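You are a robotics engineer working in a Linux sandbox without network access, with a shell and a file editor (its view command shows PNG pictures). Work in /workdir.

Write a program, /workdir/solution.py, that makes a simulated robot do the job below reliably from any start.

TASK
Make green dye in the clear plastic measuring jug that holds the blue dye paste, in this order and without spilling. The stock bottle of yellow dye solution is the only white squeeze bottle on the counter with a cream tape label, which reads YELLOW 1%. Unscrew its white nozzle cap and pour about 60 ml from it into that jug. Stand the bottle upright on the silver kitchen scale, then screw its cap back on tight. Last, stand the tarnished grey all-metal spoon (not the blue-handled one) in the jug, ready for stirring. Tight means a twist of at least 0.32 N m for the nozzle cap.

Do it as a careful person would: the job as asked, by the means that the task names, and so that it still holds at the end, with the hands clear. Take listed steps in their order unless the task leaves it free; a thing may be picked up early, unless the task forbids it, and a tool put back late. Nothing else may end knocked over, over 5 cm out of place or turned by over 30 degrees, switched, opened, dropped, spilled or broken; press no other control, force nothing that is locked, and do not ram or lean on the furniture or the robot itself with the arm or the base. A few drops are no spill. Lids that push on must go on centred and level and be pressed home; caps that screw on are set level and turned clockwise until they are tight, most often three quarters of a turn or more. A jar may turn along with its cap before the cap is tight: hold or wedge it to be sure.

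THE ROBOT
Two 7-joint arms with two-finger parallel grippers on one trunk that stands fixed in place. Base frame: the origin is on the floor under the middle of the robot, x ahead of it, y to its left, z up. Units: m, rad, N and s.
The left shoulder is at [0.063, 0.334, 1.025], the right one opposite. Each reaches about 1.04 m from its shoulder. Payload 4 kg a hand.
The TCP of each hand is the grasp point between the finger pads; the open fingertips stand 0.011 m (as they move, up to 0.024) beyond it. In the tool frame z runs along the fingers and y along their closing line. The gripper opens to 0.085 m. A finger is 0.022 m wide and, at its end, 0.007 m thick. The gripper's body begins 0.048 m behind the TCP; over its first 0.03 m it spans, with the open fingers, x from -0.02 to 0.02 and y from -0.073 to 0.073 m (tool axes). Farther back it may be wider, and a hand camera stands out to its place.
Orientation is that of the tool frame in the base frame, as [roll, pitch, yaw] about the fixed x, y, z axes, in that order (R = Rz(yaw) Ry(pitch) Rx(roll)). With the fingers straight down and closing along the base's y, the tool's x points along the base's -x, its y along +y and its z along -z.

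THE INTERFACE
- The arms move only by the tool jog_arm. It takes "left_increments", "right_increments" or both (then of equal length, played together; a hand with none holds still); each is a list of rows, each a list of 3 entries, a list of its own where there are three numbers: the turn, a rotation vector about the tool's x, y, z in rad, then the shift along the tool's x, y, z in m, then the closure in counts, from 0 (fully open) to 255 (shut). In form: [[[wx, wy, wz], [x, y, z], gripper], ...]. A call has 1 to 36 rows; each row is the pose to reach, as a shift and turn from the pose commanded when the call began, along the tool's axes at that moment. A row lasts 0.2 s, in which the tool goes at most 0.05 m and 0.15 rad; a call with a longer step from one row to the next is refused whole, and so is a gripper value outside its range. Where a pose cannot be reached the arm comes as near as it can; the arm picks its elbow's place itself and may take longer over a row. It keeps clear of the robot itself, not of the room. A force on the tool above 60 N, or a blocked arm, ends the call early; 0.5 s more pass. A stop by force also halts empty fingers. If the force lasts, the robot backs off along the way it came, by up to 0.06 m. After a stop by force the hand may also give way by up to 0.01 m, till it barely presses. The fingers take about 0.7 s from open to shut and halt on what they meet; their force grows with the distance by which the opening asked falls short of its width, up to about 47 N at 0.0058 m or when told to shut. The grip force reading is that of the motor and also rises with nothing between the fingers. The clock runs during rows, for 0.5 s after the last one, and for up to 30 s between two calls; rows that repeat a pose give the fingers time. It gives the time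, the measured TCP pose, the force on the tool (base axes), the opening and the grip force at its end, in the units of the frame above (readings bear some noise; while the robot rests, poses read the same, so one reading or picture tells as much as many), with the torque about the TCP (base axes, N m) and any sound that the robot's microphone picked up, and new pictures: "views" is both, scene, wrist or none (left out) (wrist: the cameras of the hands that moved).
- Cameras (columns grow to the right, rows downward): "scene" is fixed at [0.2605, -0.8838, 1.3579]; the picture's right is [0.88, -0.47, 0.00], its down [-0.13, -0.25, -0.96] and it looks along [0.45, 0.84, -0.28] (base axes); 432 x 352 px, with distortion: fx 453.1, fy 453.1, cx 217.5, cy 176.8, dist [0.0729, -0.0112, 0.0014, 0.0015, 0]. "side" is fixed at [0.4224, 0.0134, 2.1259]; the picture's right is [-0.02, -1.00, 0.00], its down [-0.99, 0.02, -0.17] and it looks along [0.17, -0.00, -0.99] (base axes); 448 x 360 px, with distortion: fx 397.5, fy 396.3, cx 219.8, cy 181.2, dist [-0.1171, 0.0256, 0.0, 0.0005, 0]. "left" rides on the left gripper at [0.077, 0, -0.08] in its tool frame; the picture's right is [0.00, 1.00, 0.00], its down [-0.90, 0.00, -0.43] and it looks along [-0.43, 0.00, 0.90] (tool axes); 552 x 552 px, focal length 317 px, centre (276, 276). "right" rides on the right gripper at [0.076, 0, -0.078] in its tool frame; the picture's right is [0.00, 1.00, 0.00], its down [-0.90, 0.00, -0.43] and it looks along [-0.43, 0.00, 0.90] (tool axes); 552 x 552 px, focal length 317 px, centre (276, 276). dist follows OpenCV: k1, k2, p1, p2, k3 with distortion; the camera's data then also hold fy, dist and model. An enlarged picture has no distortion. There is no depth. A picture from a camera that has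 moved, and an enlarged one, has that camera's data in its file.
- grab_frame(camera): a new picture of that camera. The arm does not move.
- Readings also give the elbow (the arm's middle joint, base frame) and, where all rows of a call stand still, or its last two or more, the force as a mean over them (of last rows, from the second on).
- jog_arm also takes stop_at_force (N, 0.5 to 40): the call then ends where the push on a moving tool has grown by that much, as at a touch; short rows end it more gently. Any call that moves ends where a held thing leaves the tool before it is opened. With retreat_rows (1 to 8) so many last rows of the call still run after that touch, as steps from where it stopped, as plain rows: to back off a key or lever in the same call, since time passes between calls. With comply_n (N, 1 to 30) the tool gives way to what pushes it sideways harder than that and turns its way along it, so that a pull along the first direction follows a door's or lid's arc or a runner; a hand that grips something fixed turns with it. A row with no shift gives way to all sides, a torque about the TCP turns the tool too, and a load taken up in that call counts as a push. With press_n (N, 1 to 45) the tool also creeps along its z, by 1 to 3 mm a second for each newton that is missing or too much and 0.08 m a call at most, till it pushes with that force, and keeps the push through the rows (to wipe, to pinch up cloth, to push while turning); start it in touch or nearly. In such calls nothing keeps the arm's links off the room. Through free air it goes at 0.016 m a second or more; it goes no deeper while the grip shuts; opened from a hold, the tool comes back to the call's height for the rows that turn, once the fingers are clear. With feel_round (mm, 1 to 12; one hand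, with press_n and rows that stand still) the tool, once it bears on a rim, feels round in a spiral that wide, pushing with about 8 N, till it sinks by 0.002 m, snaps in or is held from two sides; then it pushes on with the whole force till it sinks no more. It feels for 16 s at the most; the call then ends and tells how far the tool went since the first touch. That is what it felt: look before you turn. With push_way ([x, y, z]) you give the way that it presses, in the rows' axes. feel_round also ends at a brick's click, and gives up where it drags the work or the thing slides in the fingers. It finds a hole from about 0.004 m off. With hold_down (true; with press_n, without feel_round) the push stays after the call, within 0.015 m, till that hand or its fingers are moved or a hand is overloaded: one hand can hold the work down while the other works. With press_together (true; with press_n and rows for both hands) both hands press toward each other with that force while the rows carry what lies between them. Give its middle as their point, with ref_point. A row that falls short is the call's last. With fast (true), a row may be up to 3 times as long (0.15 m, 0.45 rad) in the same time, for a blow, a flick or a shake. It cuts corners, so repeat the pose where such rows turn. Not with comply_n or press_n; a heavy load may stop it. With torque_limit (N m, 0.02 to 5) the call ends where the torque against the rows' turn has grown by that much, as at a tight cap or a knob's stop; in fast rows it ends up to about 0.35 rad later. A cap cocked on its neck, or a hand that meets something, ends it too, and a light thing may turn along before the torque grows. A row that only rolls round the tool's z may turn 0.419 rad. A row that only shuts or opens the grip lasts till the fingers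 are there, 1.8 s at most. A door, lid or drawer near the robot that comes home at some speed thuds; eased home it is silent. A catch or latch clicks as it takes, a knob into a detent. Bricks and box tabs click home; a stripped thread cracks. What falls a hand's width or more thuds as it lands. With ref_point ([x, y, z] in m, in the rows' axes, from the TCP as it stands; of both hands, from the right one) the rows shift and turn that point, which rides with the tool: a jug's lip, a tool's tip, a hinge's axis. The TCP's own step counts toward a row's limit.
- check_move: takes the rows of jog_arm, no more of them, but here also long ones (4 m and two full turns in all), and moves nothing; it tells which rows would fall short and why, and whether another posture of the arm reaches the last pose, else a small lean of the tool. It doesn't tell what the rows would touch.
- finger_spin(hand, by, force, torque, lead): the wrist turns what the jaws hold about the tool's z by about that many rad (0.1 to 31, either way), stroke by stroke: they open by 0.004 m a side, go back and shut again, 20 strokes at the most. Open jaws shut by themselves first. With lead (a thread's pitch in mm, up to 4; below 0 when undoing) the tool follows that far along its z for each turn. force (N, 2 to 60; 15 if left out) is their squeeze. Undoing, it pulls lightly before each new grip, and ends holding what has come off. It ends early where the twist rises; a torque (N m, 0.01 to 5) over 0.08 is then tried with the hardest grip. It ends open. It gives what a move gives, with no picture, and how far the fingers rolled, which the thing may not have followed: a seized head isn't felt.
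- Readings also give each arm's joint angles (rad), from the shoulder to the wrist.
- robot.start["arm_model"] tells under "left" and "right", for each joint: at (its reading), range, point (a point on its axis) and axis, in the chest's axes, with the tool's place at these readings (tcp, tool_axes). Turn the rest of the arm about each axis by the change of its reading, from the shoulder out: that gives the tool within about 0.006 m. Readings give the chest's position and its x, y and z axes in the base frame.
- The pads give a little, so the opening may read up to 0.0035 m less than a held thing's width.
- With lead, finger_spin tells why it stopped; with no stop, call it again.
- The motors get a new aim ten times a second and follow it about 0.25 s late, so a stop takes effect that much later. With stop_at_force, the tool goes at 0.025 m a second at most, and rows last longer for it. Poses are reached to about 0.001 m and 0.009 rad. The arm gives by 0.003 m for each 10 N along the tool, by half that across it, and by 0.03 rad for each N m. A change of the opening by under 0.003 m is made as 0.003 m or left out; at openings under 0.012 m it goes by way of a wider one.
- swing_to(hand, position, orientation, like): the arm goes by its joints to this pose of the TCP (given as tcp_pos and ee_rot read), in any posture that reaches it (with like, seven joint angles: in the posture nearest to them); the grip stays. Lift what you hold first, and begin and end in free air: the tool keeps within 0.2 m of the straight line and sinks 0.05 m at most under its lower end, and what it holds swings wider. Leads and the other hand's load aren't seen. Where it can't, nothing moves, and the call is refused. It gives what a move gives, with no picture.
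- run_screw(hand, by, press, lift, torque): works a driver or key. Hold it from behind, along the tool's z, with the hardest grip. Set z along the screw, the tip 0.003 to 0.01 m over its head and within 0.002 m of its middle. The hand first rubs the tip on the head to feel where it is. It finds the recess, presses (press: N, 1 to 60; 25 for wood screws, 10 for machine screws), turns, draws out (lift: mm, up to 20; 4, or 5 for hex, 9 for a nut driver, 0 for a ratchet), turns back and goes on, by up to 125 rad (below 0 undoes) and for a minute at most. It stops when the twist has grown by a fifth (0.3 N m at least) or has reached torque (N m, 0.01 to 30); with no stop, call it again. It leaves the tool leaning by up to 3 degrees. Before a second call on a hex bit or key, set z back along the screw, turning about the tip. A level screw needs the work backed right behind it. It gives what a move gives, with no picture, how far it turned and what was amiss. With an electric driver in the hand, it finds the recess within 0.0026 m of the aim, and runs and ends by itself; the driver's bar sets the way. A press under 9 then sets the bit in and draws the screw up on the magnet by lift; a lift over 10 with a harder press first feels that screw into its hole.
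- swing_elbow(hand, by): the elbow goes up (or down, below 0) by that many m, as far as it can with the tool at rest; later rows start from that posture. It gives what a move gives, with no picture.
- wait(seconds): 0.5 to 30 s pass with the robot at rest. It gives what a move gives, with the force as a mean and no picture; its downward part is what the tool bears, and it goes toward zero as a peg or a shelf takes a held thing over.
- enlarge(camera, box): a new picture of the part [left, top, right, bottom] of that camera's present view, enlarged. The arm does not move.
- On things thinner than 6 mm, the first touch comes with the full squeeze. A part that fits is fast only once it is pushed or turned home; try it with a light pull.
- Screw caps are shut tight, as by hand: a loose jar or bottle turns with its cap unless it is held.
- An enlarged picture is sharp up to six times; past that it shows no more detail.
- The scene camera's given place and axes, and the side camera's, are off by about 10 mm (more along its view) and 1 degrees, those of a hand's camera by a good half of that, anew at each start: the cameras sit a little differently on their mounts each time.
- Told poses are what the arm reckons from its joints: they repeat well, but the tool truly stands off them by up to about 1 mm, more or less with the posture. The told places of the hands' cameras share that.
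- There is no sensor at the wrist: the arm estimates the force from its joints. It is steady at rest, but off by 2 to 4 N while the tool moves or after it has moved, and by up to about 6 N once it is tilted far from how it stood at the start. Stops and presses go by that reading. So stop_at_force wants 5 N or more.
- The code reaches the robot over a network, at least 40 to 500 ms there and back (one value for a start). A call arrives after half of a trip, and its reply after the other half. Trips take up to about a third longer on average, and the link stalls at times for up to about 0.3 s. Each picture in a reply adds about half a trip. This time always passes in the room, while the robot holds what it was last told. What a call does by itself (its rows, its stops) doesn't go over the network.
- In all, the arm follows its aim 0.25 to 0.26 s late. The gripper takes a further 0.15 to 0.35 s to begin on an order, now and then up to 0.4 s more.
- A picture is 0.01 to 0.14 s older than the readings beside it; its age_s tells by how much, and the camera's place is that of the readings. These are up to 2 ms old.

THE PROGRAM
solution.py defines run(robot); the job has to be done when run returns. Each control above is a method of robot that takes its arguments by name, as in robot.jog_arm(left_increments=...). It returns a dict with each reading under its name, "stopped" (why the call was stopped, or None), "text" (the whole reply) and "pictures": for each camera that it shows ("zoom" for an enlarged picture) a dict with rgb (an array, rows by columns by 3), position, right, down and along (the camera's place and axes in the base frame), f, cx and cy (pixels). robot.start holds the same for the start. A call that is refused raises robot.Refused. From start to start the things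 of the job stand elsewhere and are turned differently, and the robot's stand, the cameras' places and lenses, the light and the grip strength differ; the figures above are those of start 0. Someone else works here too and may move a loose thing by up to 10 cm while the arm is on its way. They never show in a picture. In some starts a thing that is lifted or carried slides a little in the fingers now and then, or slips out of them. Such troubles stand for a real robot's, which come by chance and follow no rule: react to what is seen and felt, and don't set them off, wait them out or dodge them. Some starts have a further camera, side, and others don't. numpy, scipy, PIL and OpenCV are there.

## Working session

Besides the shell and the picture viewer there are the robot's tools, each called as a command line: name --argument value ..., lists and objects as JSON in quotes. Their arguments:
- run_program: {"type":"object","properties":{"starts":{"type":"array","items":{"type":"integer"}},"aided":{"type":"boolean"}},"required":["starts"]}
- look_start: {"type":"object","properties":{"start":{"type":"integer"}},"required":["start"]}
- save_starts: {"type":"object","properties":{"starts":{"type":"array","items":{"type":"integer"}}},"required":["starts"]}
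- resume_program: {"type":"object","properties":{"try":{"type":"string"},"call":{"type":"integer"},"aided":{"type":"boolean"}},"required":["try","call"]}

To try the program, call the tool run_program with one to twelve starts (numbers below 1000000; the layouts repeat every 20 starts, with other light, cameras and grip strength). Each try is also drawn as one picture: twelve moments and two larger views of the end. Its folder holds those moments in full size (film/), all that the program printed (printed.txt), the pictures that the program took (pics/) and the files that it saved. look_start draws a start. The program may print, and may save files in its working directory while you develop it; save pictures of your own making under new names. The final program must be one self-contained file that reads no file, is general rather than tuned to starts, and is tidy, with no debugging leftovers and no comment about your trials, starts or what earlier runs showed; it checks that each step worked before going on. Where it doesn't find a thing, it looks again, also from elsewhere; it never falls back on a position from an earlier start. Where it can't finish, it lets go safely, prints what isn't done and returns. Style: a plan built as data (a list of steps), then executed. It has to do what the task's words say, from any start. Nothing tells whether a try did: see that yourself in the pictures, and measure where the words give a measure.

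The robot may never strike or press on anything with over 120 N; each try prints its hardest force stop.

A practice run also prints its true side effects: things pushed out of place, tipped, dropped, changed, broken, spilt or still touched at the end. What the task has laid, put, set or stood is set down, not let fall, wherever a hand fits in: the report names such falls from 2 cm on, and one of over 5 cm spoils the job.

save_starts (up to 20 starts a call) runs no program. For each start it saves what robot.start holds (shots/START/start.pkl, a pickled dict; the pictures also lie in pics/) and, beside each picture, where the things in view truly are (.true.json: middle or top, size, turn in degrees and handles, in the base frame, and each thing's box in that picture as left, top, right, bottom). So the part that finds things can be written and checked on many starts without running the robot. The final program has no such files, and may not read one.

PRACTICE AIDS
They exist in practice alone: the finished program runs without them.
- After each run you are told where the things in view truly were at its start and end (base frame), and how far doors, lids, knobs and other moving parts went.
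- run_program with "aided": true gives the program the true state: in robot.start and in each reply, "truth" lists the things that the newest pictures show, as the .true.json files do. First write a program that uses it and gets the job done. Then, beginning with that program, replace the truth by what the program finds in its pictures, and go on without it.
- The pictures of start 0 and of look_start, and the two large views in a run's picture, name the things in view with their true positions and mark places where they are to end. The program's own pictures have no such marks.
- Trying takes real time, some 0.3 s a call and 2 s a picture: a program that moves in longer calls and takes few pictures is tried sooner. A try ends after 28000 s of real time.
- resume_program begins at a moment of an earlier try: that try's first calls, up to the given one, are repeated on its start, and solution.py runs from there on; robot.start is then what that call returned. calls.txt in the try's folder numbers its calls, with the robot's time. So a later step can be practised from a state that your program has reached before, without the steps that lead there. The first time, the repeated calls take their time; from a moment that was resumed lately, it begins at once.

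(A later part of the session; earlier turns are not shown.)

```bash
cd /workdir/dev; sed -n 1100,1459p final.py
```

```text
DOSE = 60.0
LIP = np.array([0, -NECK_RADIUS, NECK_TOP])
POUR_PATH = np.array([    # tilt in degrees, then the lip's place beside and over the middle of the jug's rim
    [0, 0.085, 0.182], [15, 0.070, 0.165], [30, 0.055, 0.132], [45, 0.041, 0.094], [60, 0.027, 0.059],
    [72, 0.015, 0.040], [80, 0.011, 0.031], [90, 0.010, 0.024]])


def pouring(job, tilt):
    """The left tool's pose for this tilt, from the jug's left side, with the lower finger outside the rim.
    A bottle that has slid down in the fingers is held that much higher."""
    beside, over = (np.interp(math.degrees(tilt), POUR_PATH[:, 0], POUR_PATH[:, k]) for k in (1, 2))
    axes, over = turn([tilt, 0, 0]), over + max(0.0, slide(job))
    return job.left.carrying(pose(job.places["jug"][:3, 3] + [-0.010, beside, JUG_HEIGHT + over] - axes @ LIP, axes))


def tip(job, start, end, pace):
    count = math.ceil(abs(end - start) / pace) + 1
    return [pouring(job, tilt) for tilt in np.linspace(start, end, count)[1:]]


def contents(job, least, most):
    """The ml in the bottle, held upright and still; None if the level does not show."""
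    for _ in range(2):
        job.left.rest(2.0)
        volume = seen_volume(*see_held_bottle(job), least, most)
        if volume is not None:
            return volume
    return None


def pour_once(job, start, keep, lag):
    """Tips the bottle till it keeps so many ml, and rights it. Gives the tilt it reached."""
    left = job.left
    dry, final = tilt_that_keeps(start) - radians(12), tilt_that_keeps(keep) + lag
    left.play(tip(job, 0, dry, radians(4)))
    for _ in range(3):
        see_held_bottle(job)
        if not job.moved(JUG_KIND):
            break
        left.travel(shifted(left.aimed, UP * 0.07), shifted(pouring(job, dry), UP * 0.07), step=0.015)
        left.travel(pouring(job, dry), step=0.015)
    left.go(pouring(job, dry), step=0.005, spin=0.03)
    left.play(tip(job, dry, final, radians(1.2)) + [pouring(job, final)] * 18)
    reached = lean(left.thing())
    left.play(tip(job, final, dry, radians(3)) + [pouring(job, dry)] * 4 + tip(job, dry, 0, radians(4)))
    return reached


def pour_dose(job):
    left = job.left
    job.watch(SCALE_KIND)
    carry_bottle(job, pouring(job, 0) @ left.held)
    if slide(job) > 0.012:
        raise left.slip()
    job.watch(JUG_KIND)
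    if job.moved(JUG_KIND):
        carry_bottle(job, pouring(job, 0) @ left.held)
    left.travel(pouring(job, 0), step=0.02)
    job.full = job.full or contents(job, 100, 210)
    if job.full is None:
        raise Trouble("the level in the bottle cannot be seen")
    now, lag = job.full, POUR_LAG
    for _ in range(3):
        reached = pour_once(job, now, job.full - DOSE, lag)
        now = contents(job, job.full - DOSE - 20, now + 4)
        if now is None:
            print("the label hides the new level, so the dose goes by the tilt")
            job.poured = DOSE
            return
        job.poured = job.full - now
        print(f"the bottle held {job.full:.0f} ml and now holds {now:.0f} ml")
        lag = min(reached - tilt_that_keeps(now), lag + radians(2))
        if job.poured > DOSE - 7:
            return
    raise Trouble(f"only {job.poured:.0f} ml came out")


# ---------------------------------------------------------------- on the scale

def pan_middle(job):
    return place(job.places["scale"], [-0.008, 0, SCALE_HEIGHT])


def stand_on_scale(job):
    left = job.left
    job.watch(SCALE_KIND)
    job.moved(SCALE_KIND)
    for _ in range(4):
        goal = upright(pan_middle(job), free_azimuth(job, pan_middle(job), radians(-40)))
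        carry_bottle(job, goal)
        if not job.moved(SCALE_KIND):
            break
    left.go(left.carrying(shifted(goal, UP * 0.016)), step=0.015, spin=0.04)
    see_held_bottle(job)
    left.go(left.carrying(shifted(goal, UP * 0.004)), step=0.004, spin=0.04)
    touched = left.go(shifted(left.aimed, -UP * 0.028), step=0.0015, stop_at_force=5)
    if not touched:
        raise left.slip()
    left.release(40)
    job.places["bottle"] = goal
    left.rest(1.5)
    stood = bottle_between_fingers(look_at_bottle(job), job.bottle_outline, goal, goal)
    if stood is None or lean(stood) > radians(5) or abs(stood[2, 3] - goal[2, 3]) > 0.006:
        raise Slipped("bottle")
    job.places["bottle"] = at_height(stood, goal[2, 3])
    close_on_bottle(job, bearing(goal[:3, 0]))


def set_cap_on_neck(job, azimuth):
    """Sees the cap and the neck in one picture, lowers the cap on level and starts it on the thread,
    which it sees from the side or else feels. Gives the cap's seat."""
    left, right = job.left, job.right

    def over_neck(height):
        return right.carrying(upright(seat + UP * height, azimuth))

    seat = place(left.thing(), UP * CAP_SEAT)
    right.reach(backed(over_neck(0.03), 0.08))
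    for _ in range(3):
        right.travel(shifted(over_neck(0.045), -0.046 * heading(azimuth)), step=0.015)
        neck, part = fit([see_held_cap(job)], OPEN_NECK, left.thing(), [0.003, 0.003, 0, 0, 0, 0], 4.0, 0.003)
        if part > 0.4:
            seat = place(neck, UP * CAP_SEAT)
        right.travel(over_neck(0.045), over_neck(0.016), step=0.01)
        miss = (right.aimed[:3, 3] - right.at[:3, 3]) * [1, 1, 0]
        right.go(shifted(over_neck(0.0030), miss), step=0.002)
        stroke(job, seat, -radians(45), LEAD)
        gap = see_cap_gap(job)
        if (gap is not None and gap < 0.0085) or not cap_lifts_off(job):
            job.screwed = radians(45)
            return seat
        right.travel(shifted(right.aimed, UP * 0.03), step=0.01)
    raise Trouble("the cap does not go onto the neck")


def twist(job):
    """The torque between the hands, from both arms' readings."""
    return (job.right.torque[2] - job.left.torque[2]) / 2


def tightening_stroke(job, seat, end):
    """Turns the cap clockwise up to this azimuth. Tells whether it has come up firmly against its seat."""
    right = job.right
    start, slack = bearing(right.aimed[:3, 2]), twist(job)
    pace = radians(6.5 if job.screwed + start - end < THREAD - radians(40) else 3)
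    stopped = stroke(job, seat, end - start, LEAD, pace, torque_limit=TIGHT)
    job.screwed += start - bearing(right.at[:3, 2])
    if stopped:
        return stroke(job, seat, -radians(12), 0, radians(1.5), torque_limit=TIGHT)
    return job.screwed > THREAD + radians(45) and twist(job) - slack > 0.45     # the bottle turns in the left hand


def cap_is_down(job):
    """Tells a cap that is home from one that has jammed on its way."""
    gap = see_cap_gap(job)
    if job.screwed > THREAD - radians(40):
        return gap is None or gap < 0.003
    return gap is not None and gap < 0.0015


def screw_cap_on(job):
    right, (first, last) = job.right, bring_within_reach(job)
    seat = set_cap_on_neck(job, last)
    for _ in range(math.ceil((THREAD + math.tau) / (last - first)) + 1):
        if tightening_stroke(job, seat, first) and cap_is_down(job):
            leave_cap(job)
            return
        right.release(CAP_RELEASE)
        stroke(job, seat, last - bearing(right.aimed[:3, 2]), 0, pace=radians(8))
        grip_cap(job, seat + UP * 0.0005, last)
    raise Trouble("the cap does not come tight")


def let_go_of_bottle(job):
    left = job.left
    job.watch(SCALE_KIND)
    left.release(OPEN)
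    left.travel(backed(left.aimed, 0.06), step=0.015)
    standing = job.still_there(BOTTLE_KIND, left.look(), 0.1)
    left.travel(shifted(backed(left.aimed, 0.02), UP * 0.16))
    if not standing:
        raise Trouble("the bottle is not seen standing on the scale")


# ---------------------------------------------------------------- the spoon

SPOON_GRIP = np.array([-0.038, 0, 0.0240])      # the TCP in the spoon's frame: on the handle, tips on the counter
SPOON_TIP = np.array([0.094, 0, 0.002])
SPOON_IN_HAND = np.linalg.inv(pose(SPOON_GRIP, aim(math.pi, math.pi / 2)))
SPOON_LEAN, SPOON_AZIMUTH = radians(31), radians(-75)
SPOON_RELEASE = 150


def over_spoon(job, height):
    return shifted(job.places["spoon"] @ np.linalg.inv(SPOON_IN_HAND), UP * height)


def clear_of_spoon(job):
    return drawn_in(over_spoon(job, 0.0))


def see_held_spoon(job):
    """Looks with both cameras at how the spoon sits in the left hand, and takes note of a clear change."""
    left, grip = job.left, np.array([SPOON_GRIP[0], 0, 0.005])
    shots, spread = [left.look(hide_fingers=False), job.right.look()], np.array([0.004, 0.001, 0.001, 0.05, 0.06, 0.02])
    fits = [fit_at(shots, SPOON, left.thing(), grip, spread * doubt, 4.0 * doubt ** 0.5) for doubt in (1.0, 2.5)]
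    seen, part = max(fits, key=lambda pair: pair[1])
    if part > max(0.4, share(shots, SPOON, left.thing()) + 0.18):
        left.held = np.linalg.inv(left.at) @ seen


def find_spoon_again(job):
    left = job.left
    left.load = None
    if left.grips(0.001, 0.03) and apart(left.at, over_spoon(job, 0.0)) > 0.015:
        left.go(drawn_in(left.aimed))
        left.reach(clear_of_spoon(job))
        left.travel(over_spoon(job, 0.10))
        left.go(over_spoon(job, 0.0), step=0.004, stop_at_force=5)
    left.release(SPOON_RELEASE)
    left.go(backed(left.aimed, 0.09), drawn_in(backed(left.aimed, 0.09)))
    job.search(SPOON_KIND, job.places["spoon"][:3, 3], 0.25)


def take_spoon(job):
    left = job.left
    for attempt in range(4):
        left.reach(clear_of_spoon(job))
        left.grip = 110
        for height in (0.10, 0.03):
            left.travel(over_spoon(job, height))
            if not job.still_there(SPOON_KIND, left.look(hide_fingers=False), 0.05 + 0.07 * attempt):
                break
        else:
            left.grip = SPOON_RELEASE
            left.go(over_spoon(job, 0.012), step=0.006)
            left.go(over_spoon(job, -0.0013), step=0.003)
            left.grasp("spoon", SPOON_IN_HAND)
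            left.go(over_spoon(job, 0.02), step=0.005)
            left.travel(over_spoon(job, 0.10), clear_of_spoon(job), step=0.025)
            return
        find_spoon_again(job)
    raise Trouble("the spoon could not be picked up")


def spoon_in_jug(job, height, tilt=SPOON_LEAN):
    """The spoon's frame, leaning away from the hand, with its tip this high over the counter."""
    axes = aim(SPOON_AZIMUTH, tilt) @ SPOON_IN_HAND[:3, :3]
    tip_place = job.places["jug"][:3, 3] - heading(SPOON_AZIMUTH) * 0.027 + UP * height
    return pose(tip_place - axes @ SPOON_TIP, axes)


def stand_spoon(job):
    left = job.left
    job.watch(JUG_KIND)
    job.moved(JUG_KIND)
    left.reach(shifted(left.carrying(spoon_in_jug(job, JUG_HEIGHT + 0.05)), -0.13 * heading(SPOON_AZIMUTH)))
    for _ in range(4):
        left.travel(left.carrying(spoon_in_jug(job, JUG_HEIGHT + 0.04)), step=0.025)
        if not job.moved(JUG_KIND):
            break
    for height, step in ((0.06, 0.015), (0.015, 0.01), (0.005, 0.002)):
        see_held_spoon(job)
        left.go(left.carrying(spoon_in_jug(job, height)), step=step, spin=0.04)
    left.release(SPOON_RELEASE)
    left.travel(backed(left.aimed, 0.10), step=0.015)
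    _, part = fit([left.look(hide_fingers=False), job.right.look()], SPOON, spoon_in_jug(job, 0.004, radians(38)),
                  [0.006, 0.008, 0.006, 0.15, 0.06, 0.10], 5.0, 0.003)
    if part < 0.3:
        raise Trouble("the spoon is not seen standing in the jug")


# ---------------------------------------------------------------- letting go

def clear_hands(job):
    """Takes each hand up and to its own side. A hand that could not set its load down keeps it."""
    for arm, side in ((job.left, (0.10, 1.0)), (job.right, (-1.0, -0.25))):
        if not arm.grips(0.001, 0.07):
            arm.release(OPEN)
        high = drawn_in(arm.aimed)
        arm.go(at_height(arm.aimed, max(arm.aimed[2, 3], COUNTER + 0.22)),
               shifted(high, [0, np.clip(high[1, 3], *side) - high[1, 3], 0]))


def free_right_from_bottle(job):
    right = job.right
    if "bottle" in job.places and apart(right.at, shifted(job.places["bottle"], UP * CAP_SEAT)) < 0.03:
        leave_cap(job)


def free_left(job):
    left = job.left
    if left.load == "spoon":
        find_spoon_again(job)
    elif left.grips(0.025, 0.056) or left.at[2, 3] < COUNTER + 0.15 and abs(left.at[2, 2]) < 0.3:
        put_bottle_back(job)


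def lay_cap_down(job):
    """Sets a cap that is still in the hand on the scale, or on the bottle's old place if the scale is taken."""
    right = job.right
    if right.load == "cap":
        spot = job.uncapped_at if job.places["bottle"][2, 3] > COUNTER + 0.01 else pose(pan_middle(job))
        goal = right.carrying(shifted(spot, UP * CAP_HEIGHT))
        job.left.reach(pose([0.42, 0.35, COUNTER + 0.35], aim(0, math.pi / 2)))
        right.reach(backed(goal, 0.22))
        right.travel(backed(goal, 0.02), step=0.02)
        right.go(goal, step=0.003, stop_at_force=8)
        right.release(CAP_RELEASE)
        right.travel(backed(right.aimed, 0.22), step=0.02)


# ---------------------------------------------------------------- the plan

PLAN = [
    ("find the bottle, jug, scale and spoon", survey),
    ("take hold of the stock bottle", take_bottle),
    ("unscrew its cap", unscrew_cap),
    ("pour 60 ml into the jug", pour_dose),
    ("stand the bottle on the scale", stand_on_scale),
    ("screw its cap on tight", screw_cap_on),
    ("let go of the bottle", let_go_of_bottle),
    ("pick up the grey spoon", take_spoon),
    ("stand the spoon in the jug", stand_spoon),
    ("take the hands clear", clear_hands),
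]
AFTER_A_SLIP = {
    "bottle": [("set the bottle down", put_bottle_back), ("take hold of the stock bottle", take_bottle)],
    "cap": [("look for the cap", find_cap_again), ("unscrew its cap", unscrew_cap)],
    "spoon": [("look for the spoon", find_spoon_again), ("pick up the grey spoon", take_spoon)],
}
GIVING_UP = [free_right_from_bottle, free_left, lay_cap_down, clear_hands]
MOST_SLIPS = 6


def give_up(job, robot):
    for step in GIVING_UP:
        try:
            step(job)
        except (Trouble, robot.Refused) as trouble:
            print(f"while letting go: {trouble}")


def run(robot):
    job, steps, slips = Job(robot), list(PLAN), 0
    while steps:
        what, step = steps[0]
        print(what)
        try:
            step(job)
            steps.pop(0)
        except (Trouble, robot.Refused) as trouble:
            print(f"stopped: {trouble}")
            if not isinstance(trouble, Slipped) or slips == MOST_SLIPS:
                give_up(job, robot)
                print("not done: " + "; ".join(what for what, _ in steps))
                return
            slips, remedy = slips + 1, AFTER_A_SLIP[trouble.thing]
            steps = remedy + [entry for entry in steps if entry not in remedy]
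    print(f"done, with about {job.poured:.0f} ml poured")
```

```bash
cd /workdir/dev; cp final.py /workdir/solution.py; cp final.py final_v28.py; cp part1.py part1_v28.py; cp part2.py part2_v28.py; python -c "
import random
random.seed(28)
print([random.randrange(2000,50000)*20+k for k in (1,3,4,6,7,9,12,13,15,16,18)])"
```

```text
[188041, 211503, 755204, 822846, 973347, 273369, 336752, 213673, 876155, 648316, 587318]
```

run_program --starts '[558792,188041,211503,755204,822846,973347,273369,336752,213673,876155,648316,587318]'

```text
start 558792: the program ran to its end; ended at 473 s after 186 calls; force stops 0; side effects: none; picture: runs/029_start558792/film.png
truly, at the start (base frame, m): dye stock bottle middle [0.67, -0.195, 0.981], turned -20.0 degrees; plastic measuring jug middle [0.615, -0.011, 0.956], turned -149.0 degrees; kitchen scale pan top [0.698, -0.35, 0.918], turned -90.0 degrees; tarnished spoon middle [0.61, 0.378, 0.904], turned -90.0 degrees; mixing jug top [0.6, -0.02, 0.904], turned -149.0 degrees; ringed tablespoon measure middle [0.648, 0.044, 0.905], turned 166.0 degrees; blue-handled spoon middle [0.612, 0.205, 0.906], turned 73.0 degrees; nozzle cap middle [0.67, -0.195, 1.068], turned -20.0 degrees; teaspoon measure middle [0.682, 0.065, 0.902], turned 97.0 degrees
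truly, at the end (base frame, m): dye stock bottle middle [0.694, -0.348, 0.999], turned -56.0 degrees; plastic measuring jug middle [0.615, -0.011, 0.956], turned -149.0 degrees; kitchen scale pan top [0.698, -0.35, 0.918], turned -90.0 degrees; tarnished spoon middle [0.608, -0.04, 0.979], turned 105.0 degrees; mixing jug top [0.6, -0.02, 0.904], turned -149.0 degrees; nozzle cap middle [0.694, -0.348, 1.086], turned -15.0 degrees; ringed tablespoon measure middle [0.648, 0.044, 0.905], turned 166.0 degrees; blue-handled spoon middle [0.612, 0.205, 0.906], turned 73.0 degrees; kitchen scale tare button middle [0.594, -0.405, 0.919], slid to -0.0 (shut 0.0, open 0.002); teaspoon measure middle [0.682, 0.065, 0.902], turned 97.0 degrees; spoon ring middle [0.703, 0.042, 0.912], turned to -0.0 degrees (shut -40.0, open 40.0); kitchen scale middle [0.68, -0.35, 0.909], turned -90.0 degrees; eighth-teaspoon measure middle [0.753, 0.06, 0.903], turned to -0.0 degrees (shut -70.0, open 70.0); half-teaspoon measure middle [0.761, -0.013, 0.902], turned 40.0 degrees; squeeze bottle middle [0.851, 0.181, 0.981], turned -70.0 degrees; glass measuring cup middle [0.744, 0.362, 0.943], turned -50.0 degrees
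truly, parts that move: dial turns from 0 (shut) to 355 (open) degrees: 0 at the start, 0 to 0 on the way, 0 at the end; kitchen scale tare button slides from 0 (shut) to 2 (open) mm: -0 at the start, -0 to -0 on the way, -0 at the end; spoon ring turns from -40 (shut) to 40 (open) degrees: -0 at the start, -0 to -0 on the way, -0 at the end; eighth-teaspoon measure turns from -70 (shut) to 70 (open) degrees: -0 at the start, -0 to -0 on the way, -0 at the end
find the bottle, jug, scale and spoon
take hold of the stock bottle
unscrew its cap
pour 60 ml into the jug
stopped: the bottle has slipped
set the bottle down
take hold of the stock bottle
pour 60 ml into the jug
the bottle held 158 ml and now holds 95 ml
stand the bottle on the scale
screw its cap on tight
let go of the bottle
pick up the grey spoon
stand the spoon in the jug
take the hands clear
done, with about 63 ml poured

start 188041: the program ran to its end; ended at 403 s after 178 calls; force stops 0; side effects: none; picture: runs/029_start188041/film.png
truly, at the start (base frame, m): dye stock bottle middle [0.77, -0.11, 0.981], turned -79.0 degrees; plastic measuring jug middle [0.665, 0.039, 0.956], turned -149.0 degrees; kitchen scale pan top [0.748, -0.3, 0.918], turned -90.0 degrees; tarnished spoon middle [0.66, 0.428, 0.904], turned -90.0 degrees; mixing jug top [0.65, 0.03, 0.904], turned -149.0 degrees
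truly, at the end (base frame, m): dye stock bottle middle [0.742, -0.301, 0.999], turned -145.0 degrees; plastic measuring jug middle [0.665, 0.039, 0.956], turned -149.0 degrees; kitchen scale pan top [0.748, -0.3, 0.918], turned -90.0 degrees; tarnished spoon middle [0.658, 0.01, 0.979], turned 105.0 degrees; mixing jug top [0.65, 0.03, 0.904], turned -149.0 degrees; nozzle cap middle [0.742, -0.301, 1.086], turned -40.0 degrees; kitchen scale tare button middle [0.644, -0.355, 0.919], slid to -0.0 (shut 0.0, open 0.002); ringed tablespoon measure middle [0.698, 0.094, 0.905], turned 166.0 degrees; blue-handled spoon middle [0.662, 0.255, 0.906], turned 73.0 degrees; kitchen scale middle [0.73, -0.3, 0.909], turned -90.0 degrees; teaspoon measure middle [0.732, 0.115, 0.902], turned 97.0 degrees; spoon ring middle [0.753, 0.092, 0.912], turned to -0.0 degrees (shut -40.0, open 40.0); eighth-teaspoon measure middle [0.803, 0.11, 0.903], turned to -0.0 degrees (shut -70.0, open 70.0); half-teaspoon measure middle [0.811, 0.037, 0.902], turned 40.0 degrees
truly, parts that move: dial turns from 0 (shut) to 355 (open) degrees: 0 at the start, 0 to 0 on the way, 0 at the end; kitchen scale tare button slides from 0 (shut) to 2 (open) mm: -0 at the start, -0 to -0 on the way, -0 at the end; spoon ring turns from -40 (shut) to 40 (open) degrees: -0 at the start, -0 to -0 on the way, -0 at the end; eighth-teaspoon measure turns from -70 (shut) to 70 (open) degrees: -0 at the start, -0 to -0 on the way, -0 at the end
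find the bottle, jug, scale and spoon
take hold of the stock bottle
unscrew its cap
pour 60 ml into the jug
the bottle held 156 ml and now holds 98 ml
stand the bottle on the scale
screw its cap on tight
let go of the bottle
pick up the grey spoon
stand the spoon in the jug
take the hands clear
done, with about 57 ml poured

start 211503: the program ran to its end; ended at 359 s after 163 calls; force stops 0; side effects: none; picture: runs/029_start211503/film.png
truly, at the start (base frame, m): dye stock bottle middle [0.592, -0.205, 0.981], turned 165.0 degrees; plastic measuring jug middle [0.565, -0.011, 0.956], turned -149.0 degrees; kitchen scale pan top [0.648, -0.35, 0.918], turned -90.0 degrees; tarnished spoon middle [0.56, 0.378, 0.904], turned -90.0 degrees; mixing jug top [0.55, -0.02, 0.904], turned -149.0 degrees; nozzle cap middle [0.592, -0.205, 1.068], turned 165.0 degrees; ringed tablespoon measure middle [0.598, 0.044, 0.905], turned 166.0 degrees; blue-handled spoon middle [0.562, 0.205, 0.906], turned 73.0 degrees; teaspoon measure middle [0.632, 0.065, 0.902], turned 97.0 degrees; spoon ring middle [0.653, 0.042, 0.912], turned to -0.0 degrees (shut -40.0, open 40.0); kitchen scale tare button middle [0.544, -0.405, 0.919], slid to -0.0 (shut 0.0, open 0.002)
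truly, at the end (base frame, m): dye stock bottle middle [0.64, -0.351, 0.999], turned 134.0 degrees; plastic measuring jug middle [0.565, -0.011, 0.956], turned -149.0 degrees; kitchen scale pan top [0.648, -0.35, 0.918], turned -90.0 degrees; tarnished spoon middle [0.555, -0.041, 0.979], turned 104.0 degrees; mixing jug top [0.55, -0.02, 0.904], turned -149.0 degrees; nozzle cap middle [0.64, -0.351, 1.086], turned -177.0 degrees; ringed tablespoon measure middle [0.598, 0.044, 0.905], turned 166.0 degrees; blue-handled spoon middle [0.562, 0.205, 0.906], turned 73.0 degrees; teaspoon measure middle [0.632, 0.065, 0.902], turned 97.0 degrees; spoon ring middle [0.653, 0.042, 0.912], turned to -0.0 degrees (shut -40.0, open 40.0); kitchen scale tare button middle [0.544, -0.405, 0.919], slid to -0.0 (shut 0.0, open 0.002); eighth-teaspoon measure middle [0.703, 0.06, 0.903], turned to -0.0 degrees (shut -70.0, open 70.0); kitchen scale middle [0.63, -0.35, 0.909], turned -90.0 degrees; half-teaspoon measure middle [0.711, -0.013, 0.902], turned 40.0 degrees; squeeze bottle middle [0.801, 0.181, 0.981], turned -70.0 degrees; glass measuring cup middle [0.694, 0.362, 0.943], turned -50.0 degrees
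truly, parts that move: spoon ring turns from -40 (shut) to 40 (open) degrees: -0 at the start, -0 to -0 on the way, -0 at the end; kitchen scale tare button slides from 0 (shut) to 2 (open) mm: -0 at the start, -0 to -0 on the way, -0 at the end; dial turns from 0 (shut) to 355 (open) degrees: 0 at the start, 0 to 0 on the way, 0 at the end; eighth-teaspoon measure turns from -70 (shut) to 70 (open) degrees: -0 at the start, -0 to -0 on the way, -0 at the end
find the bottle, jug, scale and spoon
take hold of the stock bottle
unscrew its cap
pour 60 ml into the jug
the bottle held 130 ml and now holds 68 ml
stand the bottle on the scale
screw its cap on tight
let go of the bottle
pick up the grey spoon
stand the spoon in the jug
take the hands clear
done, with about 62 ml poured

start 755204: the program ran to its end; ended at 369 s after 165 calls; force stops 0; side effects: none; picture: runs/029_start755204/film.png
truly, at the start (base frame, m): dye stock bottle middle [0.59, -0.154, 0.981], turned 150.0 degrees; plastic measuring jug middle [0.565, -0.011, 0.956], turned -149.0 degrees; kitchen scale pan top [0.648, -0.35, 0.918], turned -90.0 degrees; tarnished spoon middle [0.526, 0.515, 0.904], turned -94.0 degrees; mixing jug top [0.55, -0.02, 0.904], turned -149.0 degrees; nozzle cap middle [0.59, -0.154, 1.068], turned 150.0 degrees; blue-handled spoon middle [0.562, 0.205, 0.906], turned 73.0 degrees; ringed tablespoon measure middle [0.598, 0.044, 0.905], turned 166.0 degrees; teaspoon measure middle [0.632, 0.065, 0.902], turned 97.0 degrees; kitchen scale tare button middle [0.544, -0.405, 0.919], slid to -0.0 (shut 0.0, open 0.002)
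truly, at the end (base frame, m): dye stock bottle middle [0.643, -0.35, 0.999], turned 93.0 degrees; plastic measuring jug middle [0.565, -0.011, 0.956], turned -149.0 degrees; kitchen scale pan top [0.648, -0.35, 0.918], turned -90.0 degrees; tarnished spoon middle [0.557, -0.041, 0.979], turned 104.0 degrees; mixing jug top [0.55, -0.02, 0.904], turned -149.0 degrees; nozzle cap middle [0.643, -0.35, 1.086], turned 166.0 degrees; ringed tablespoon measure middle [0.598, 0.044, 0.905], turned 166.0 degrees; blue-handled spoon middle [0.562, 0.205, 0.906], turned 73.0 degrees; teaspoon measure middle [0.632, 0.065, 0.902], turned 97.0 degrees; kitchen scale tare button middle [0.544, -0.405, 0.919], slid to -0.0 (shut 0.0, open 0.002); eighth-teaspoon measure middle [0.703, 0.06, 0.903], turned to -0.0 degrees (shut -70.0, open 70.0); kitchen scale middle [0.63, -0.35, 0.909], turned -90.0 degrees; half-teaspoon measure middle [0.711, -0.013, 0.902], turned 40.0 degrees; squeeze bottle middle [0.801, 0.181, 0.981], turned -70.0 degrees; glass measuring cup middle [0.694, 0.362, 0.943], turned -50.0 degrees; nozzle tip cover middle [0.902, 0.019, 1.08], turned -168.0 degrees
truly, parts that move: kitchen scale tare button slides from 0 (shut) to 2 (open) mm: -0 at the start, -0 to -0 on the way, -0 at the end; dial turns from 0 (shut) to 355 (open) degrees: 0 at the start, 0 to 0 on the way, 0 at the end; spoon ring turns from -40 (shut) to 40 (open) degrees: -0 at the start, -0 to -0 on the way, -0 at the end; eighth-teaspoon measure turns from -70 (shut) to 70 (open) degrees: -0 at the start, -0 to -0 on the way, -0 at the end
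find the bottle, jug, scale and spoon
take hold of the stock bottle
unscrew its cap
pour 60 ml into the jug
the bottle held 148 ml and now holds 87 ml
stand the bottle on the scale
screw its cap on tight
let go of the bottle
pick up the grey spoon
stand the spoon in the jug
take the hands clear
done, with about 62 ml poured

start 822846: the program ran to its end; ended at 360 s after 163 calls; force stops 0; side effects: none; picture: runs/029_start822846/film.png
truly, at the start (base frame, m): dye stock bottle middle [0.674, -0.155, 0.981], turned -23.0 degrees; plastic measuring jug middle [0.615, 0.039, 0.956], turned -149.0 degrees; kitchen scale pan top [0.698, -0.3, 0.918], turned -90.0 degrees; tarnished spoon middle [0.61, 0.428, 0.904], turned -90.0 degrees; mixing jug top [0.6, 0.03, 0.904], turned -149.0 degrees; nozzle cap middle [0.674, -0.155, 1.068], turned -23.0 degrees; kitchen scale tare button middle [0.594, -0.355, 0.919], slid to -0.0 (shut 0.0, open 0.002); ringed tablespoon measure middle [0.648, 0.094, 0.905], turned 166.0 degrees; blue-handled spoon middle [0.612, 0.255, 0.906], turned 73.0 degrees
truly, at the end (base frame, m): dye stock bottle middle [0.687, -0.301, 0.999], turned -58.0 degrees; plastic measuring jug middle [0.615, 0.039, 0.956], turned -149.0 degrees; kitchen scale pan top [0.698, -0.3, 0.918], turned -90.0 degrees; tarnished spoon middle [0.605, 0.009, 0.979], turned 105.0 degrees; mixing jug top [0.6, 0.03, 0.904], turned -149.0 degrees; nozzle cap middle [0.687, -0.301, 1.086], turned -15.0 degrees; ringed tablespoon measure middle [0.648, 0.094, 0.905], turned 166.0 degrees; kitchen scale tare button middle [0.594, -0.355, 0.919], slid to -0.0 (shut 0.0, open 0.002); blue-handled spoon middle [0.612, 0.255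, 0.906], turned 73.0 degrees; teaspoon measure middle [0.682, 0.115, 0.902], turned 97.0 degrees; spoon ring middle [0.703, 0.092, 0.912], turned to -0.0 degrees (shut -40.0, open 40.0); kitchen scale middle [0.68, -0.3, 0.909], turned -90.0 degrees; eighth-teaspoon measure middle [0.753, 0.11, 0.903], turned to -0.0 degrees (shut -70.0, open 70.0); half-teaspoon measure middle [0.761, 0.037, 0.902], turned 40.0 degrees; squeeze bottle middle [0.851, 0.231, 0.981], turned -70.0 degrees
truly, parts that move: kitchen scale tare button slides from 0 (shut) to 2 (open) mm: -0 at the start, -0 to -0 on the way, -0 at the end; dial turns from 0 (shut) to 355 (open) degrees: 0 at the start, 0 to 0 on the way, 0 at the end; spoon ring turns from -40 (shut) to 40 (open) degrees: -0 at the start, -0 to -0 on the way, -0 at the end; eighth-teaspoon measure turns from -70 (shut) to 70 (open) degrees: -0 at the start, -0 to -0 on the way, -0 at the end
find the bottle, jug, scale and spoon
take hold of the stock bottle
unscrew its cap
pour 60 ml into the jug
the bottle held 127 ml and now holds 62 ml
stand the bottle on the scale
screw its cap on tight
let go of the bottle
pick up the grey spoon
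stand the spoon in the jug
take the hands clear
done, with about 64 ml poured

start 973347: the program ran to its end; ended at 352 s after 163 calls; force stops 0; side effects: none; picture: runs/029_start973347/film.png
truly, at the start (base frame, m): dye stock bottle middle [0.583, -0.156, 0.981], turned -46.0 degrees; plastic measuring jug middle [0.615, -0.011, 0.956], turned -149.0 degrees; kitchen scale pan top [0.698, -0.35, 0.918], turned -90.0 degrees; tarnished spoon middle [0.61, 0.378, 0.904], turned -90.0 degrees; mixing jug top [0.6, -0.02, 0.904], turned -149.0 degrees; nozzle cap middle [0.583, -0.156, 1.068], turned -46.0 degrees; blue-handled spoon middle [0.612, 0.205, 0.906], turned 73.0 degrees; ringed tablespoon measure middle [0.648, 0.044, 0.905], turned 166.0 degrees; teaspoon measure middle [0.682, 0.065, 0.902], turned 97.0 degrees
truly, at the end (base frame, m): dye stock bottle middle [0.692, -0.352, 0.999], turned -85.0 degrees; plastic measuring jug middle [0.615, -0.011, 0.956], turned -149.0 degrees; kitchen scale pan top [0.698, -0.35, 0.918], turned -90.0 degrees; tarnished spoon middle [0.606, -0.041, 0.979], turned 104.0 degrees; mixing jug top [0.6, -0.02, 0.904], turned -149.0 degrees; nozzle cap middle [0.692, -0.352, 1.086], turned -35.0 degrees; ringed tablespoon measure middle [0.648, 0.044, 0.905], turned 166.0 degrees; blue-handled spoon middle [0.612, 0.205, 0.906], turned 73.0 degrees; kitchen scale tare button middle [0.594, -0.405, 0.919], slid to -0.0 (shut 0.0, open 0.002); teaspoon measure middle [0.682, 0.065, 0.902], turned 97.0 degrees; spoon ring middle [0.703, 0.042, 0.912], turned to -0.0 degrees (shut -40.0, open 40.0); kitchen scale middle [0.68, -0.35, 0.909], turned -90.0 degrees; eighth-teaspoon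 measure middle [0.753, 0.06, 0.903], turned to -0.0 degrees (shut -70.0, open 70.0); half-teaspoon measure middle [0.761, -0.013, 0.902], turned 40.0 degrees; squeeze bottle middle [0.851, 0.181, 0.981], turned -70.0 degrees; glass measuring cup middle [0.744, 0.362, 0.943], turned -50.0 degrees
truly, parts that move: kitchen scale tare button slides from 0 (shut) to 2 (open) mm: -0 at the start, -0 to -0 on the way, -0 at the end; dial turns from 0 (shut) to 355 (open) degrees: 0 at the start, 0 to 0 on the way, 0 at the end; spoon ring turns from -40 (shut) to 40 (open) degrees: -0 at the start, -0 to -0 on the way, -0 at the end; eighth-teaspoon measure turns from -70 (shut) to 70 (open) degrees: -0 at the start, -0 to -0 on the way, -0 at the end
find the bottle, jug, scale and spoon
take hold of the stock bottle
unscrew its cap
pour 60 ml into the jug
the bottle held 143 ml and now holds 87 ml
stand the bottle on the scale
screw its cap on tight
let go of the bottle
pick up the grey spoon
stand the spoon in the jug
take the hands clear
done, with about 56 ml poured

start 273369: the program ran to its end; ended at 373 s after 163 calls; force stops 0; side effects: none; picture: runs/029_start273369/film.png
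truly, at the start (base frame, m): dye stock bottle middle [0.586, -0.207, 0.981], turned -16.0 degrees; plastic measuring jug middle [0.615, -0.011, 0.956], turned -149.0 degrees; kitchen scale pan top [0.698, -0.35, 0.918], turned -90.0 degrees; tarnished spoon middle [0.592, 0.442, 0.904], turned -85.0 degrees; mixing jug top [0.6, -0.02, 0.904], turned -149.0 degrees; nozzle cap middle [0.586, -0.207, 1.068], turned -16.0 degrees; ringed tablespoon measure middle [0.648, 0.044, 0.905], turned 166.0 degrees; blue-handled spoon middle [0.612, 0.205, 0.906], turned 73.0 degrees; teaspoon measure middle [0.682, 0.065, 0.902], turned 97.0 degrees
truly, at the end (base frame, m): dye stock bottle middle [0.686, -0.346, 0.999], turned -55.0 degrees; plastic measuring jug middle [0.615, -0.011, 0.956], turned -149.0 degrees; kitchen scale pan top [0.698, -0.35, 0.918], turned -90.0 degrees; tarnished spoon middle [0.605, -0.041, 0.979], turned 104.0 degrees; mixing jug top [0.6, -0.02, 0.904], turned -149.0 degrees; nozzle cap middle [0.686, -0.346, 1.086], turned -7.0 degrees; ringed tablespoon measure middle [0.648, 0.044, 0.905], turned 166.0 degrees; blue-handled spoon middle [0.612, 0.205, 0.906], turned 73.0 degrees; kitchen scale tare button middle [0.594, -0.405, 0.919], slid to -0.0 (shut 0.0, open 0.002); teaspoon measure middle [0.682, 0.065, 0.902], turned 97.0 degrees; spoon ring middle [0.703, 0.042, 0.912], turned to -0.0 degrees (shut -40.0, open 40.0); kitchen scale middle [0.68, -0.35, 0.909], turned -90.0 degrees; eighth-teaspoon measure middle [0.753, 0.06, 0.903], turned to -0.0 degrees (shut -70.0, open 70.0); half-teaspoon measure middle [0.761, -0.013, 0.902], turned 40.0 degrees; squeeze bottle middle [0.851, 0.181, 0.981], turned -70.0 degrees;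 glass measuring cup middle [0.744, 0.362, 0.943], turned -50.0 degrees
truly, parts that move: dial turns from 0 (shut) to 355 (open) degrees: 0 at the start, 0 to 0 on the way, 0 at the end; kitchen scale tare button slides from 0 (shut) to 2 (open) mm: -0 at the start, -0 to -0 on the way, -0 at the end; spoon ring turns from -40 (shut) to 40 (open) degrees: -0 at the start, -0 to -0 on the way, -0 at the end; eighth-teaspoon measure turns from -70 (shut) to 70 (open) degrees: -0 at the start, -0 to -0 on the way, -0 at the end
find the bottle, jug, scale and spoon
take hold of the stock bottle
unscrew its cap
pour 60 ml into the jug
the bottle held 130 ml and now holds 71 ml
stand the bottle on the scale
screw its cap on tight
let go of the bottle
pick up the grey spoon
stand the spoon in the jug
take the hands clear
done, with about 60 ml poured

start 336752: the program ran to its end; ended at 345 s after 163 calls; force stops 0; side effects: none; picture: runs/029_start336752/film.png
truly, at the start (base frame, m): dye stock bottle middle [0.67, -0.195, 0.981], turned -20.0 degrees; plastic measuring jug middle [0.615, -0.011, 0.956], turned -149.0 degrees; kitchen scale pan top [0.698, -0.35, 0.918], turned -90.0 degrees; tarnished spoon middle [0.61, 0.378, 0.904], turned -90.0 degrees; mixing jug top [0.6, -0.02, 0.904], turned -149.0 degrees; nozzle cap middle [0.67, -0.195, 1.068], turned -20.0 degrees; blue-handled spoon middle [0.612, 0.205, 0.906], turned 73.0 degrees; ringed tablespoon measure middle [0.648, 0.044, 0.905], turned 166.0 degrees; teaspoon measure middle [0.682, 0.065, 0.902], turned 97.0 degrees
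truly, at the end (base frame, m): dye stock bottle middle [0.689, -0.353, 0.999], turned -57.0 degrees; plastic measuring jug middle [0.615, -0.011, 0.956], turned -149.0 degrees; kitchen scale pan top [0.698, -0.35, 0.918], turned -90.0 degrees; tarnished spoon middle [0.606, -0.041, 0.979], turned 106.0 degrees; mixing jug top [0.6, -0.02, 0.904], turned -149.0 degrees; nozzle cap middle [0.689, -0.353, 1.086], turned -8.0 degrees; ringed tablespoon measure middle [0.648, 0.044, 0.905], turned 166.0 degrees; blue-handled spoon middle [0.612, 0.205, 0.906], turned 73.0 degrees; kitchen scale tare button middle [0.594, -0.405, 0.919], slid to -0.0 (shut 0.0, open 0.002); teaspoon measure middle [0.682, 0.065, 0.902], turned 97.0 degrees; spoon ring middle [0.703, 0.042, 0.912], turned to -0.0 degrees (shut -40.0, open 40.0); kitchen scale middle [0.68, -0.35, 0.909], turned -90.0 degrees; eighth-teaspoon measure middle [0.753, 0.06, 0.903], turned to -0.0 degrees (shut -70.0, open 70.0); half-teaspoon measure middle [0.761, -0.013, 0.902], turned 40.0 degrees; squeeze bottle middle [0.851, 0.181, 0.981], turned -70.0 degrees; glass measuring cup middle [0.744, 0.362, 0.943], turned -50.0 degrees
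truly, parts that move: kitchen scale tare button slides from 0 (shut) to 2 (open) mm: -0 at the start, -0 to -0 on the way, -0 at the end; dial turns from 0 (shut) to 355 (open) degrees: 0 at the start, 0 to 0 on the way, 0 at the end; spoon ring turns from -40 (shut) to 40 (open) degrees: -0 at the start, -0 to -0 on the way, -0 at the end; eighth-teaspoon measure turns from -70 (shut) to 70 (open) degrees: -0 at the start, -0 to -0 on the way, -0 at the end
find the bottle, jug, scale and spoon
take hold of the stock bottle
unscrew its cap
pour 60 ml into the jug
the bottle held 154 ml and now holds 94 ml
stand the bottle on the scale
screw its cap on tight
let go of the bottle
pick up the grey spoon
stand the spoon in the jug
take the hands clear
done, with about 60 ml poured

start 213673: the program ran to its end; ended at 361 s after 179 calls; force stops 0; side effects: none; picture: runs/029_start213673/film.png
truly, at the start (base frame, m): dye stock bottle middle [0.722, -0.159, 0.981], turned -14.0 degrees; plastic measuring jug middle [0.615, -0.011, 0.956], turned -149.0 degrees; kitchen scale pan top [0.698, -0.35, 0.918], turned -90.0 degrees; tarnished spoon middle [0.599, 0.425, 0.904], turned -112.0 degrees; mixing jug top [0.6, -0.02, 0.904], turned -149.0 degrees; blue-handled spoon middle [0.612, 0.205, 0.906], turned 73.0 degrees; nozzle cap middle [0.721, -0.159, 1.068], turned -14.0 degrees; ringed tablespoon measure middle [0.648, 0.044, 0.905], turned 166.0 degrees
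truly, at the end (base frame, m): dye stock bottle middle [0.688, -0.35, 0.999], turned -57.0 degrees; plastic measuring jug middle [0.615, -0.011, 0.956], turned -149.0 degrees; kitchen scale pan top [0.698, -0.35, 0.918], turned -90.0 degrees; tarnished spoon middle [0.605, -0.041, 0.979], turned 104.0 degrees; mixing jug top [0.6, -0.02, 0.904], turned -149.0 degrees; nozzle cap middle [0.688, -0.35, 1.086], turned 0.0 degrees; ringed tablespoon measure middle [0.648, 0.044, 0.905], turned 166.0 degrees; blue-handled spoon middle [0.612, 0.205, 0.906], turned 73.0 degrees; kitchen scale tare button middle [0.594, -0.405, 0.919], slid to -0.0 (shut 0.0, open 0.002); teaspoon measure middle [0.682, 0.065, 0.902], turned 97.0 degrees; spoon ring middle [0.703, 0.042, 0.912], turned to -0.0 degrees (shut -40.0, open 40.0); kitchen scale middle [0.68, -0.35, 0.909], turned -90.0 degrees; eighth-teaspoon measure middle [0.753, 0.06, 0.903], turned to -0.0 degrees (shut -70.0, open 70.0); half-teaspoon measure middle [0.761, -0.013, 0.902], turned 40.0 degrees; squeeze bottle middle [0.851, 0.181, 0.981], turned -70.0 degrees; glass measuring cup middle [0.744, 0.362, 0.943], turned -50.0 degrees
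truly, parts that move: kitchen scale tare button slides from 0 (shut) to 2 (open) mm: -0 at the start, -0 to -0 on the way, -0 at the end; dial turns from 0 (shut) to 355 (open) degrees: 0 at the start, 0 to 0 on the way, 0 at the end; spoon ring turns from -40 (shut) to 40 (open) degrees: -0 at the start, -0 to -0 on the way, -0 at the end; eighth-teaspoon measure turns from -70 (shut) to 70 (open) degrees: -0 at the start, -0 to -0 on the way, -0 at the end
find the bottle, jug, scale and spoon
take hold of the stock bottle
unscrew its cap
pour 60 ml into the jug
stopped: the bottle has slipped
set the bottle down
take hold of the stock bottle
pour 60 ml into the jug
the bottle held 136 ml and now holds 78 ml
stand the bottle on the scale
screw its cap on tight
let go of the bottle
pick up the grey spoon
stand the spoon in the jug
take the hands clear
done, with about 59 ml poured

start 876155: the program ran to its end; ended at 374 s after 179 calls; force stops 0; side effects: none; picture: runs/029_start876155/film.png
truly, at the start (base frame, m): dye stock bottle middle [0.661, -0.188, 0.981], turned 67.0 degrees; plastic measuring jug middle [0.615, -0.011, 0.956], turned -149.0 degrees; kitchen scale pan top [0.698, -0.35, 0.918], turned -90.0 degrees; tarnished spoon middle [0.609, 0.463, 0.904], turned 97.0 degrees; mixing jug top [0.6, -0.02, 0.904], turned -149.0 degrees; blue-handled spoon middle [0.612, 0.205, 0.906], turned 73.0 degrees; ringed tablespoon measure middle [0.648, 0.044, 0.905], turned 166.0 degrees; nozzle cap middle [0.661, -0.188, 1.068], turned 67.0 degrees
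truly, at the end (base frame, m): dye stock bottle middle [0.688, -0.349, 0.999], turned 33.0 degrees; plastic measuring jug middle [0.615, -0.011, 0.956], turned -149.0 degrees; kitchen scale pan top [0.698, -0.35, 0.918], turned -90.0 degrees; tarnished spoon middle [0.605, -0.041, 0.979], turned 105.0 degrees; mixing jug top [0.6, -0.02, 0.904], turned -149.0 degrees; nozzle cap middle [0.688, -0.349, 1.086], turned 80.0 degrees; ringed tablespoon measure middle [0.648, 0.044, 0.905], turned 166.0 degrees; blue-handled spoon middle [0.612, 0.205, 0.906], turned 73.0 degrees; kitchen scale tare button middle [0.594, -0.405, 0.919], slid to -0.0 (shut 0.0, open 0.002); teaspoon measure middle [0.682, 0.065, 0.902], turned 97.0 degrees; spoon ring middle [0.703, 0.042, 0.912], turned to -0.0 degrees (shut -40.0, open 40.0); kitchen scale middle [0.68, -0.35, 0.909], turned -90.0 degrees; eighth-teaspoon measure middle [0.753, 0.06, 0.903], turned to -0.0 degrees (shut -70.0, open 70.0); half-teaspoon measure middle [0.761, -0.013, 0.902], turned 40.0 degrees; squeeze bottle middle [0.851, 0.181, 0.981], turned -70.0 degrees; glass measuring cup middle [0.744, 0.362, 0.943], turned -50.0 degrees
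truly, parts that move: kitchen scale tare button slides from 0 (shut) to 2 (open) mm: -0 at the start, -0 to -0 on the way, -0 at the end; dial turns from 0 (shut) to 355 (open) degrees: 0 at the start, 0 to 0 on the way, 0 at the end; spoon ring turns from -40 (shut) to 40 (open) degrees: -0 at the start, -0 to -0 on the way, -0 at the end; eighth-teaspoon measure turns from -70 (shut) to 70 (open) degrees: -0 at the start, -0 to -0 on the way, -0 at the end
find the bottle, jug, scale and spoon
take hold of the stock bottle
unscrew its cap
pour 60 ml into the jug
stopped: the bottle has slipped
set the bottle down
take hold of the stock bottle
pour 60 ml into the jug
the bottle held 173 ml and now holds 116 ml
stand the bottle on the scale
screw its cap on tight
let go of the bottle
pick up the grey spoon
stand the spoon in the jug
take the hands clear
done, with about 57 ml poured

start 648316: the program ran to its end; ended at 99 s after 32 calls; force stops 0; side effects: none; picture: runs/029_start648316/film.png
truly, at the start (base frame, m): dye stock bottle middle [0.665, -0.163, 0.981], turned 173.0 degrees; plastic measuring jug middle [0.665, -0.011, 0.956], turned -149.0 degrees; kitchen scale pan top [0.748, -0.35, 0.918], turned -90.0 degrees; tarnished spoon middle [0.66, 0.378, 0.904], turned -90.0 degrees; mixing jug top [0.65, -0.02, 0.904], turned -149.0 degrees; nozzle cap middle [0.665, -0.163, 1.068], turned 173.0 degrees; blue-handled spoon middle [0.662, 0.205, 0.906], turned 73.0 degrees
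truly, at the end (base frame, m): dye stock bottle middle [0.665, -0.163, 0.981], turned 173.0 degrees; plastic measuring jug middle [0.665, -0.011, 0.956], turned -149.0 degrees; kitchen scale pan top [0.748, -0.35, 0.918], turned -90.0 degrees; tarnished spoon middle [0.66, 0.378, 0.904], turned -90.0 degrees; mixing jug top [0.65, -0.02, 0.904], turned -149.0 degrees; kitchen scale tare button middle [0.644, -0.405, 0.919], slid to -0.0 (shut 0.0, open 0.002); blue-handled spoon middle [0.662, 0.205, 0.906], turned 73.0 degrees; ringed tablespoon measure middle [0.698, 0.044, 0.905], turned 166.0 degrees; nozzle cap middle [0.665, -0.163, 1.068], turned 173.0 degrees; teaspoon measure middle [0.732, 0.065, 0.902], turned 97.0 degrees; spoon ring middle [0.753, 0.042, 0.912], turned to -0.0 degrees (shut -40.0, open 40.0); kitchen scale middle [0.73, -0.35, 0.909], turned -90.0 degrees; eighth-teaspoon measure middle [0.803, 0.06, 0.903], turned to -0.0 degrees (shut -70.0, open 70.0)
truly, parts that move: kitchen scale tare button slides from 0 (shut) to 2 (open) mm: -0 at the start, -0 to -0 on the way, -0 at the end; dial turns from 0 (shut) to 355 (open) degrees: 0 at the start, 0 to 0 on the way, 0 at the end; eighth-teaspoon measure turns from -70 (shut) to 70 (open) degrees: -0 at the start, -0 to -0 on the way, -0 at the end; spoon ring turns from -40 (shut) to 40 (open) degrees: -0 at the start, -0 to -0 on the way, -0 at the end
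find the bottle, jug, scale and spoon
stopped: the scale was not found
not done: find the bottle, jug, scale and spoon; take hold of the stock bottle; unscrew its cap; pour 60 ml into the jug; stand the bottle on the scale; screw its cap on tight; let go of the bottle; pick up the grey spoon; stand the spoon in the jug; take the hands clear

start 587318: the program ran to its end; ended at 364 s after 163 calls; force stops 0; side effects: none; picture: runs/029_start587318/film.png
truly, at the start (base frame, m): dye stock bottle middle [0.668, -0.175, 0.981], turned 73.0 degrees; plastic measuring jug middle [0.615, -0.011, 0.956], turned -149.0 degrees; kitchen scale pan top [0.698, -0.35, 0.918], turned -90.0 degrees; tarnished spoon middle [0.631, 0.446, 0.904], turned -98.0 degrees; mixing jug top [0.6, -0.02, 0.904], turned -149.0 degrees; nozzle cap middle [0.668, -0.175, 1.068], turned 73.0 degrees; blue-handled spoon middle [0.612, 0.205, 0.906], turned 73.0 degrees; ringed tablespoon measure middle [0.648, 0.044, 0.905], turned 166.0 degrees; teaspoon measure middle [0.682, 0.065, 0.902], turned 97.0 degrees
truly, at the end (base frame, m): dye stock bottle middle [0.69, -0.351, 0.999], turned 24.0 degrees; plastic measuring jug middle [0.615, -0.011, 0.956], turned -149.0 degrees; kitchen scale pan top [0.698, -0.35, 0.918], turned -90.0 degrees; tarnished spoon middle [0.605, -0.041, 0.979], turned 106.0 degrees; mixing jug top [0.6, -0.02, 0.904], turned -149.0 degrees; nozzle cap middle [0.69, -0.351, 1.086], turned 90.0 degrees; ringed tablespoon measure middle [0.648, 0.044, 0.905], turned 166.0 degrees; blue-handled spoon middle [0.612, 0.205, 0.906], turned 73.0 degrees; kitchen scale tare button middle [0.594, -0.405, 0.919], slid to -0.0 (shut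 0.0, open 0.002); teaspoon measure middle [0.682, 0.065, 0.902], turned 97.0 degrees; spoon ring middle [0.703, 0.042, 0.912], turned to -0.0 degrees (shut -40.0, open 40.0); kitchen scale middle [0.68, -0.35, 0.909], turned -90.0 degrees; eighth-teaspoon measure middle [0.753, 0.06, 0.903], turned to -0.0 degrees (shut -70.0, open 70.0); half-teaspoon measure middle [0.761, -0.013, 0.902], turned 40.0 degrees; squeeze bottle middle [0.851, 0.181, 0.981], turned -70.0 degrees; glass measuring cup middle [0.744, 0.362, 0.943], turned -50.0 degrees
truly, parts that move: kitchen scale tare button slides from 0 (shut) to 2 (open) mm: -0 at the start, -0 to -0 on the way, -0 at the end; dial turns from 0 (shut) to 355 (open) degrees: 0 at the start, 0 to 0 on the way, 0 at the end; spoon ring turns from -40 (shut) to 40 (open) degrees: -0 at the start, -0 to -0 on the way, -0 at the end; eighth-teaspoon measure turns from -70 (shut) to 70 (open) degrees: -0 at the start, -0 to -0 on the way, -0 at the end
find the bottle, jug, scale and spoon
take hold of the stock bottle
unscrew its cap
pour 60 ml into the jug
the bottle held 131 ml and now holds 70 ml
stand the bottle on the scale
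screw its cap on tight
let go of the bottle
pick up the grey spoon
stand the spoon in the jug
take the hands clear
done, with about 62 ml poured
```

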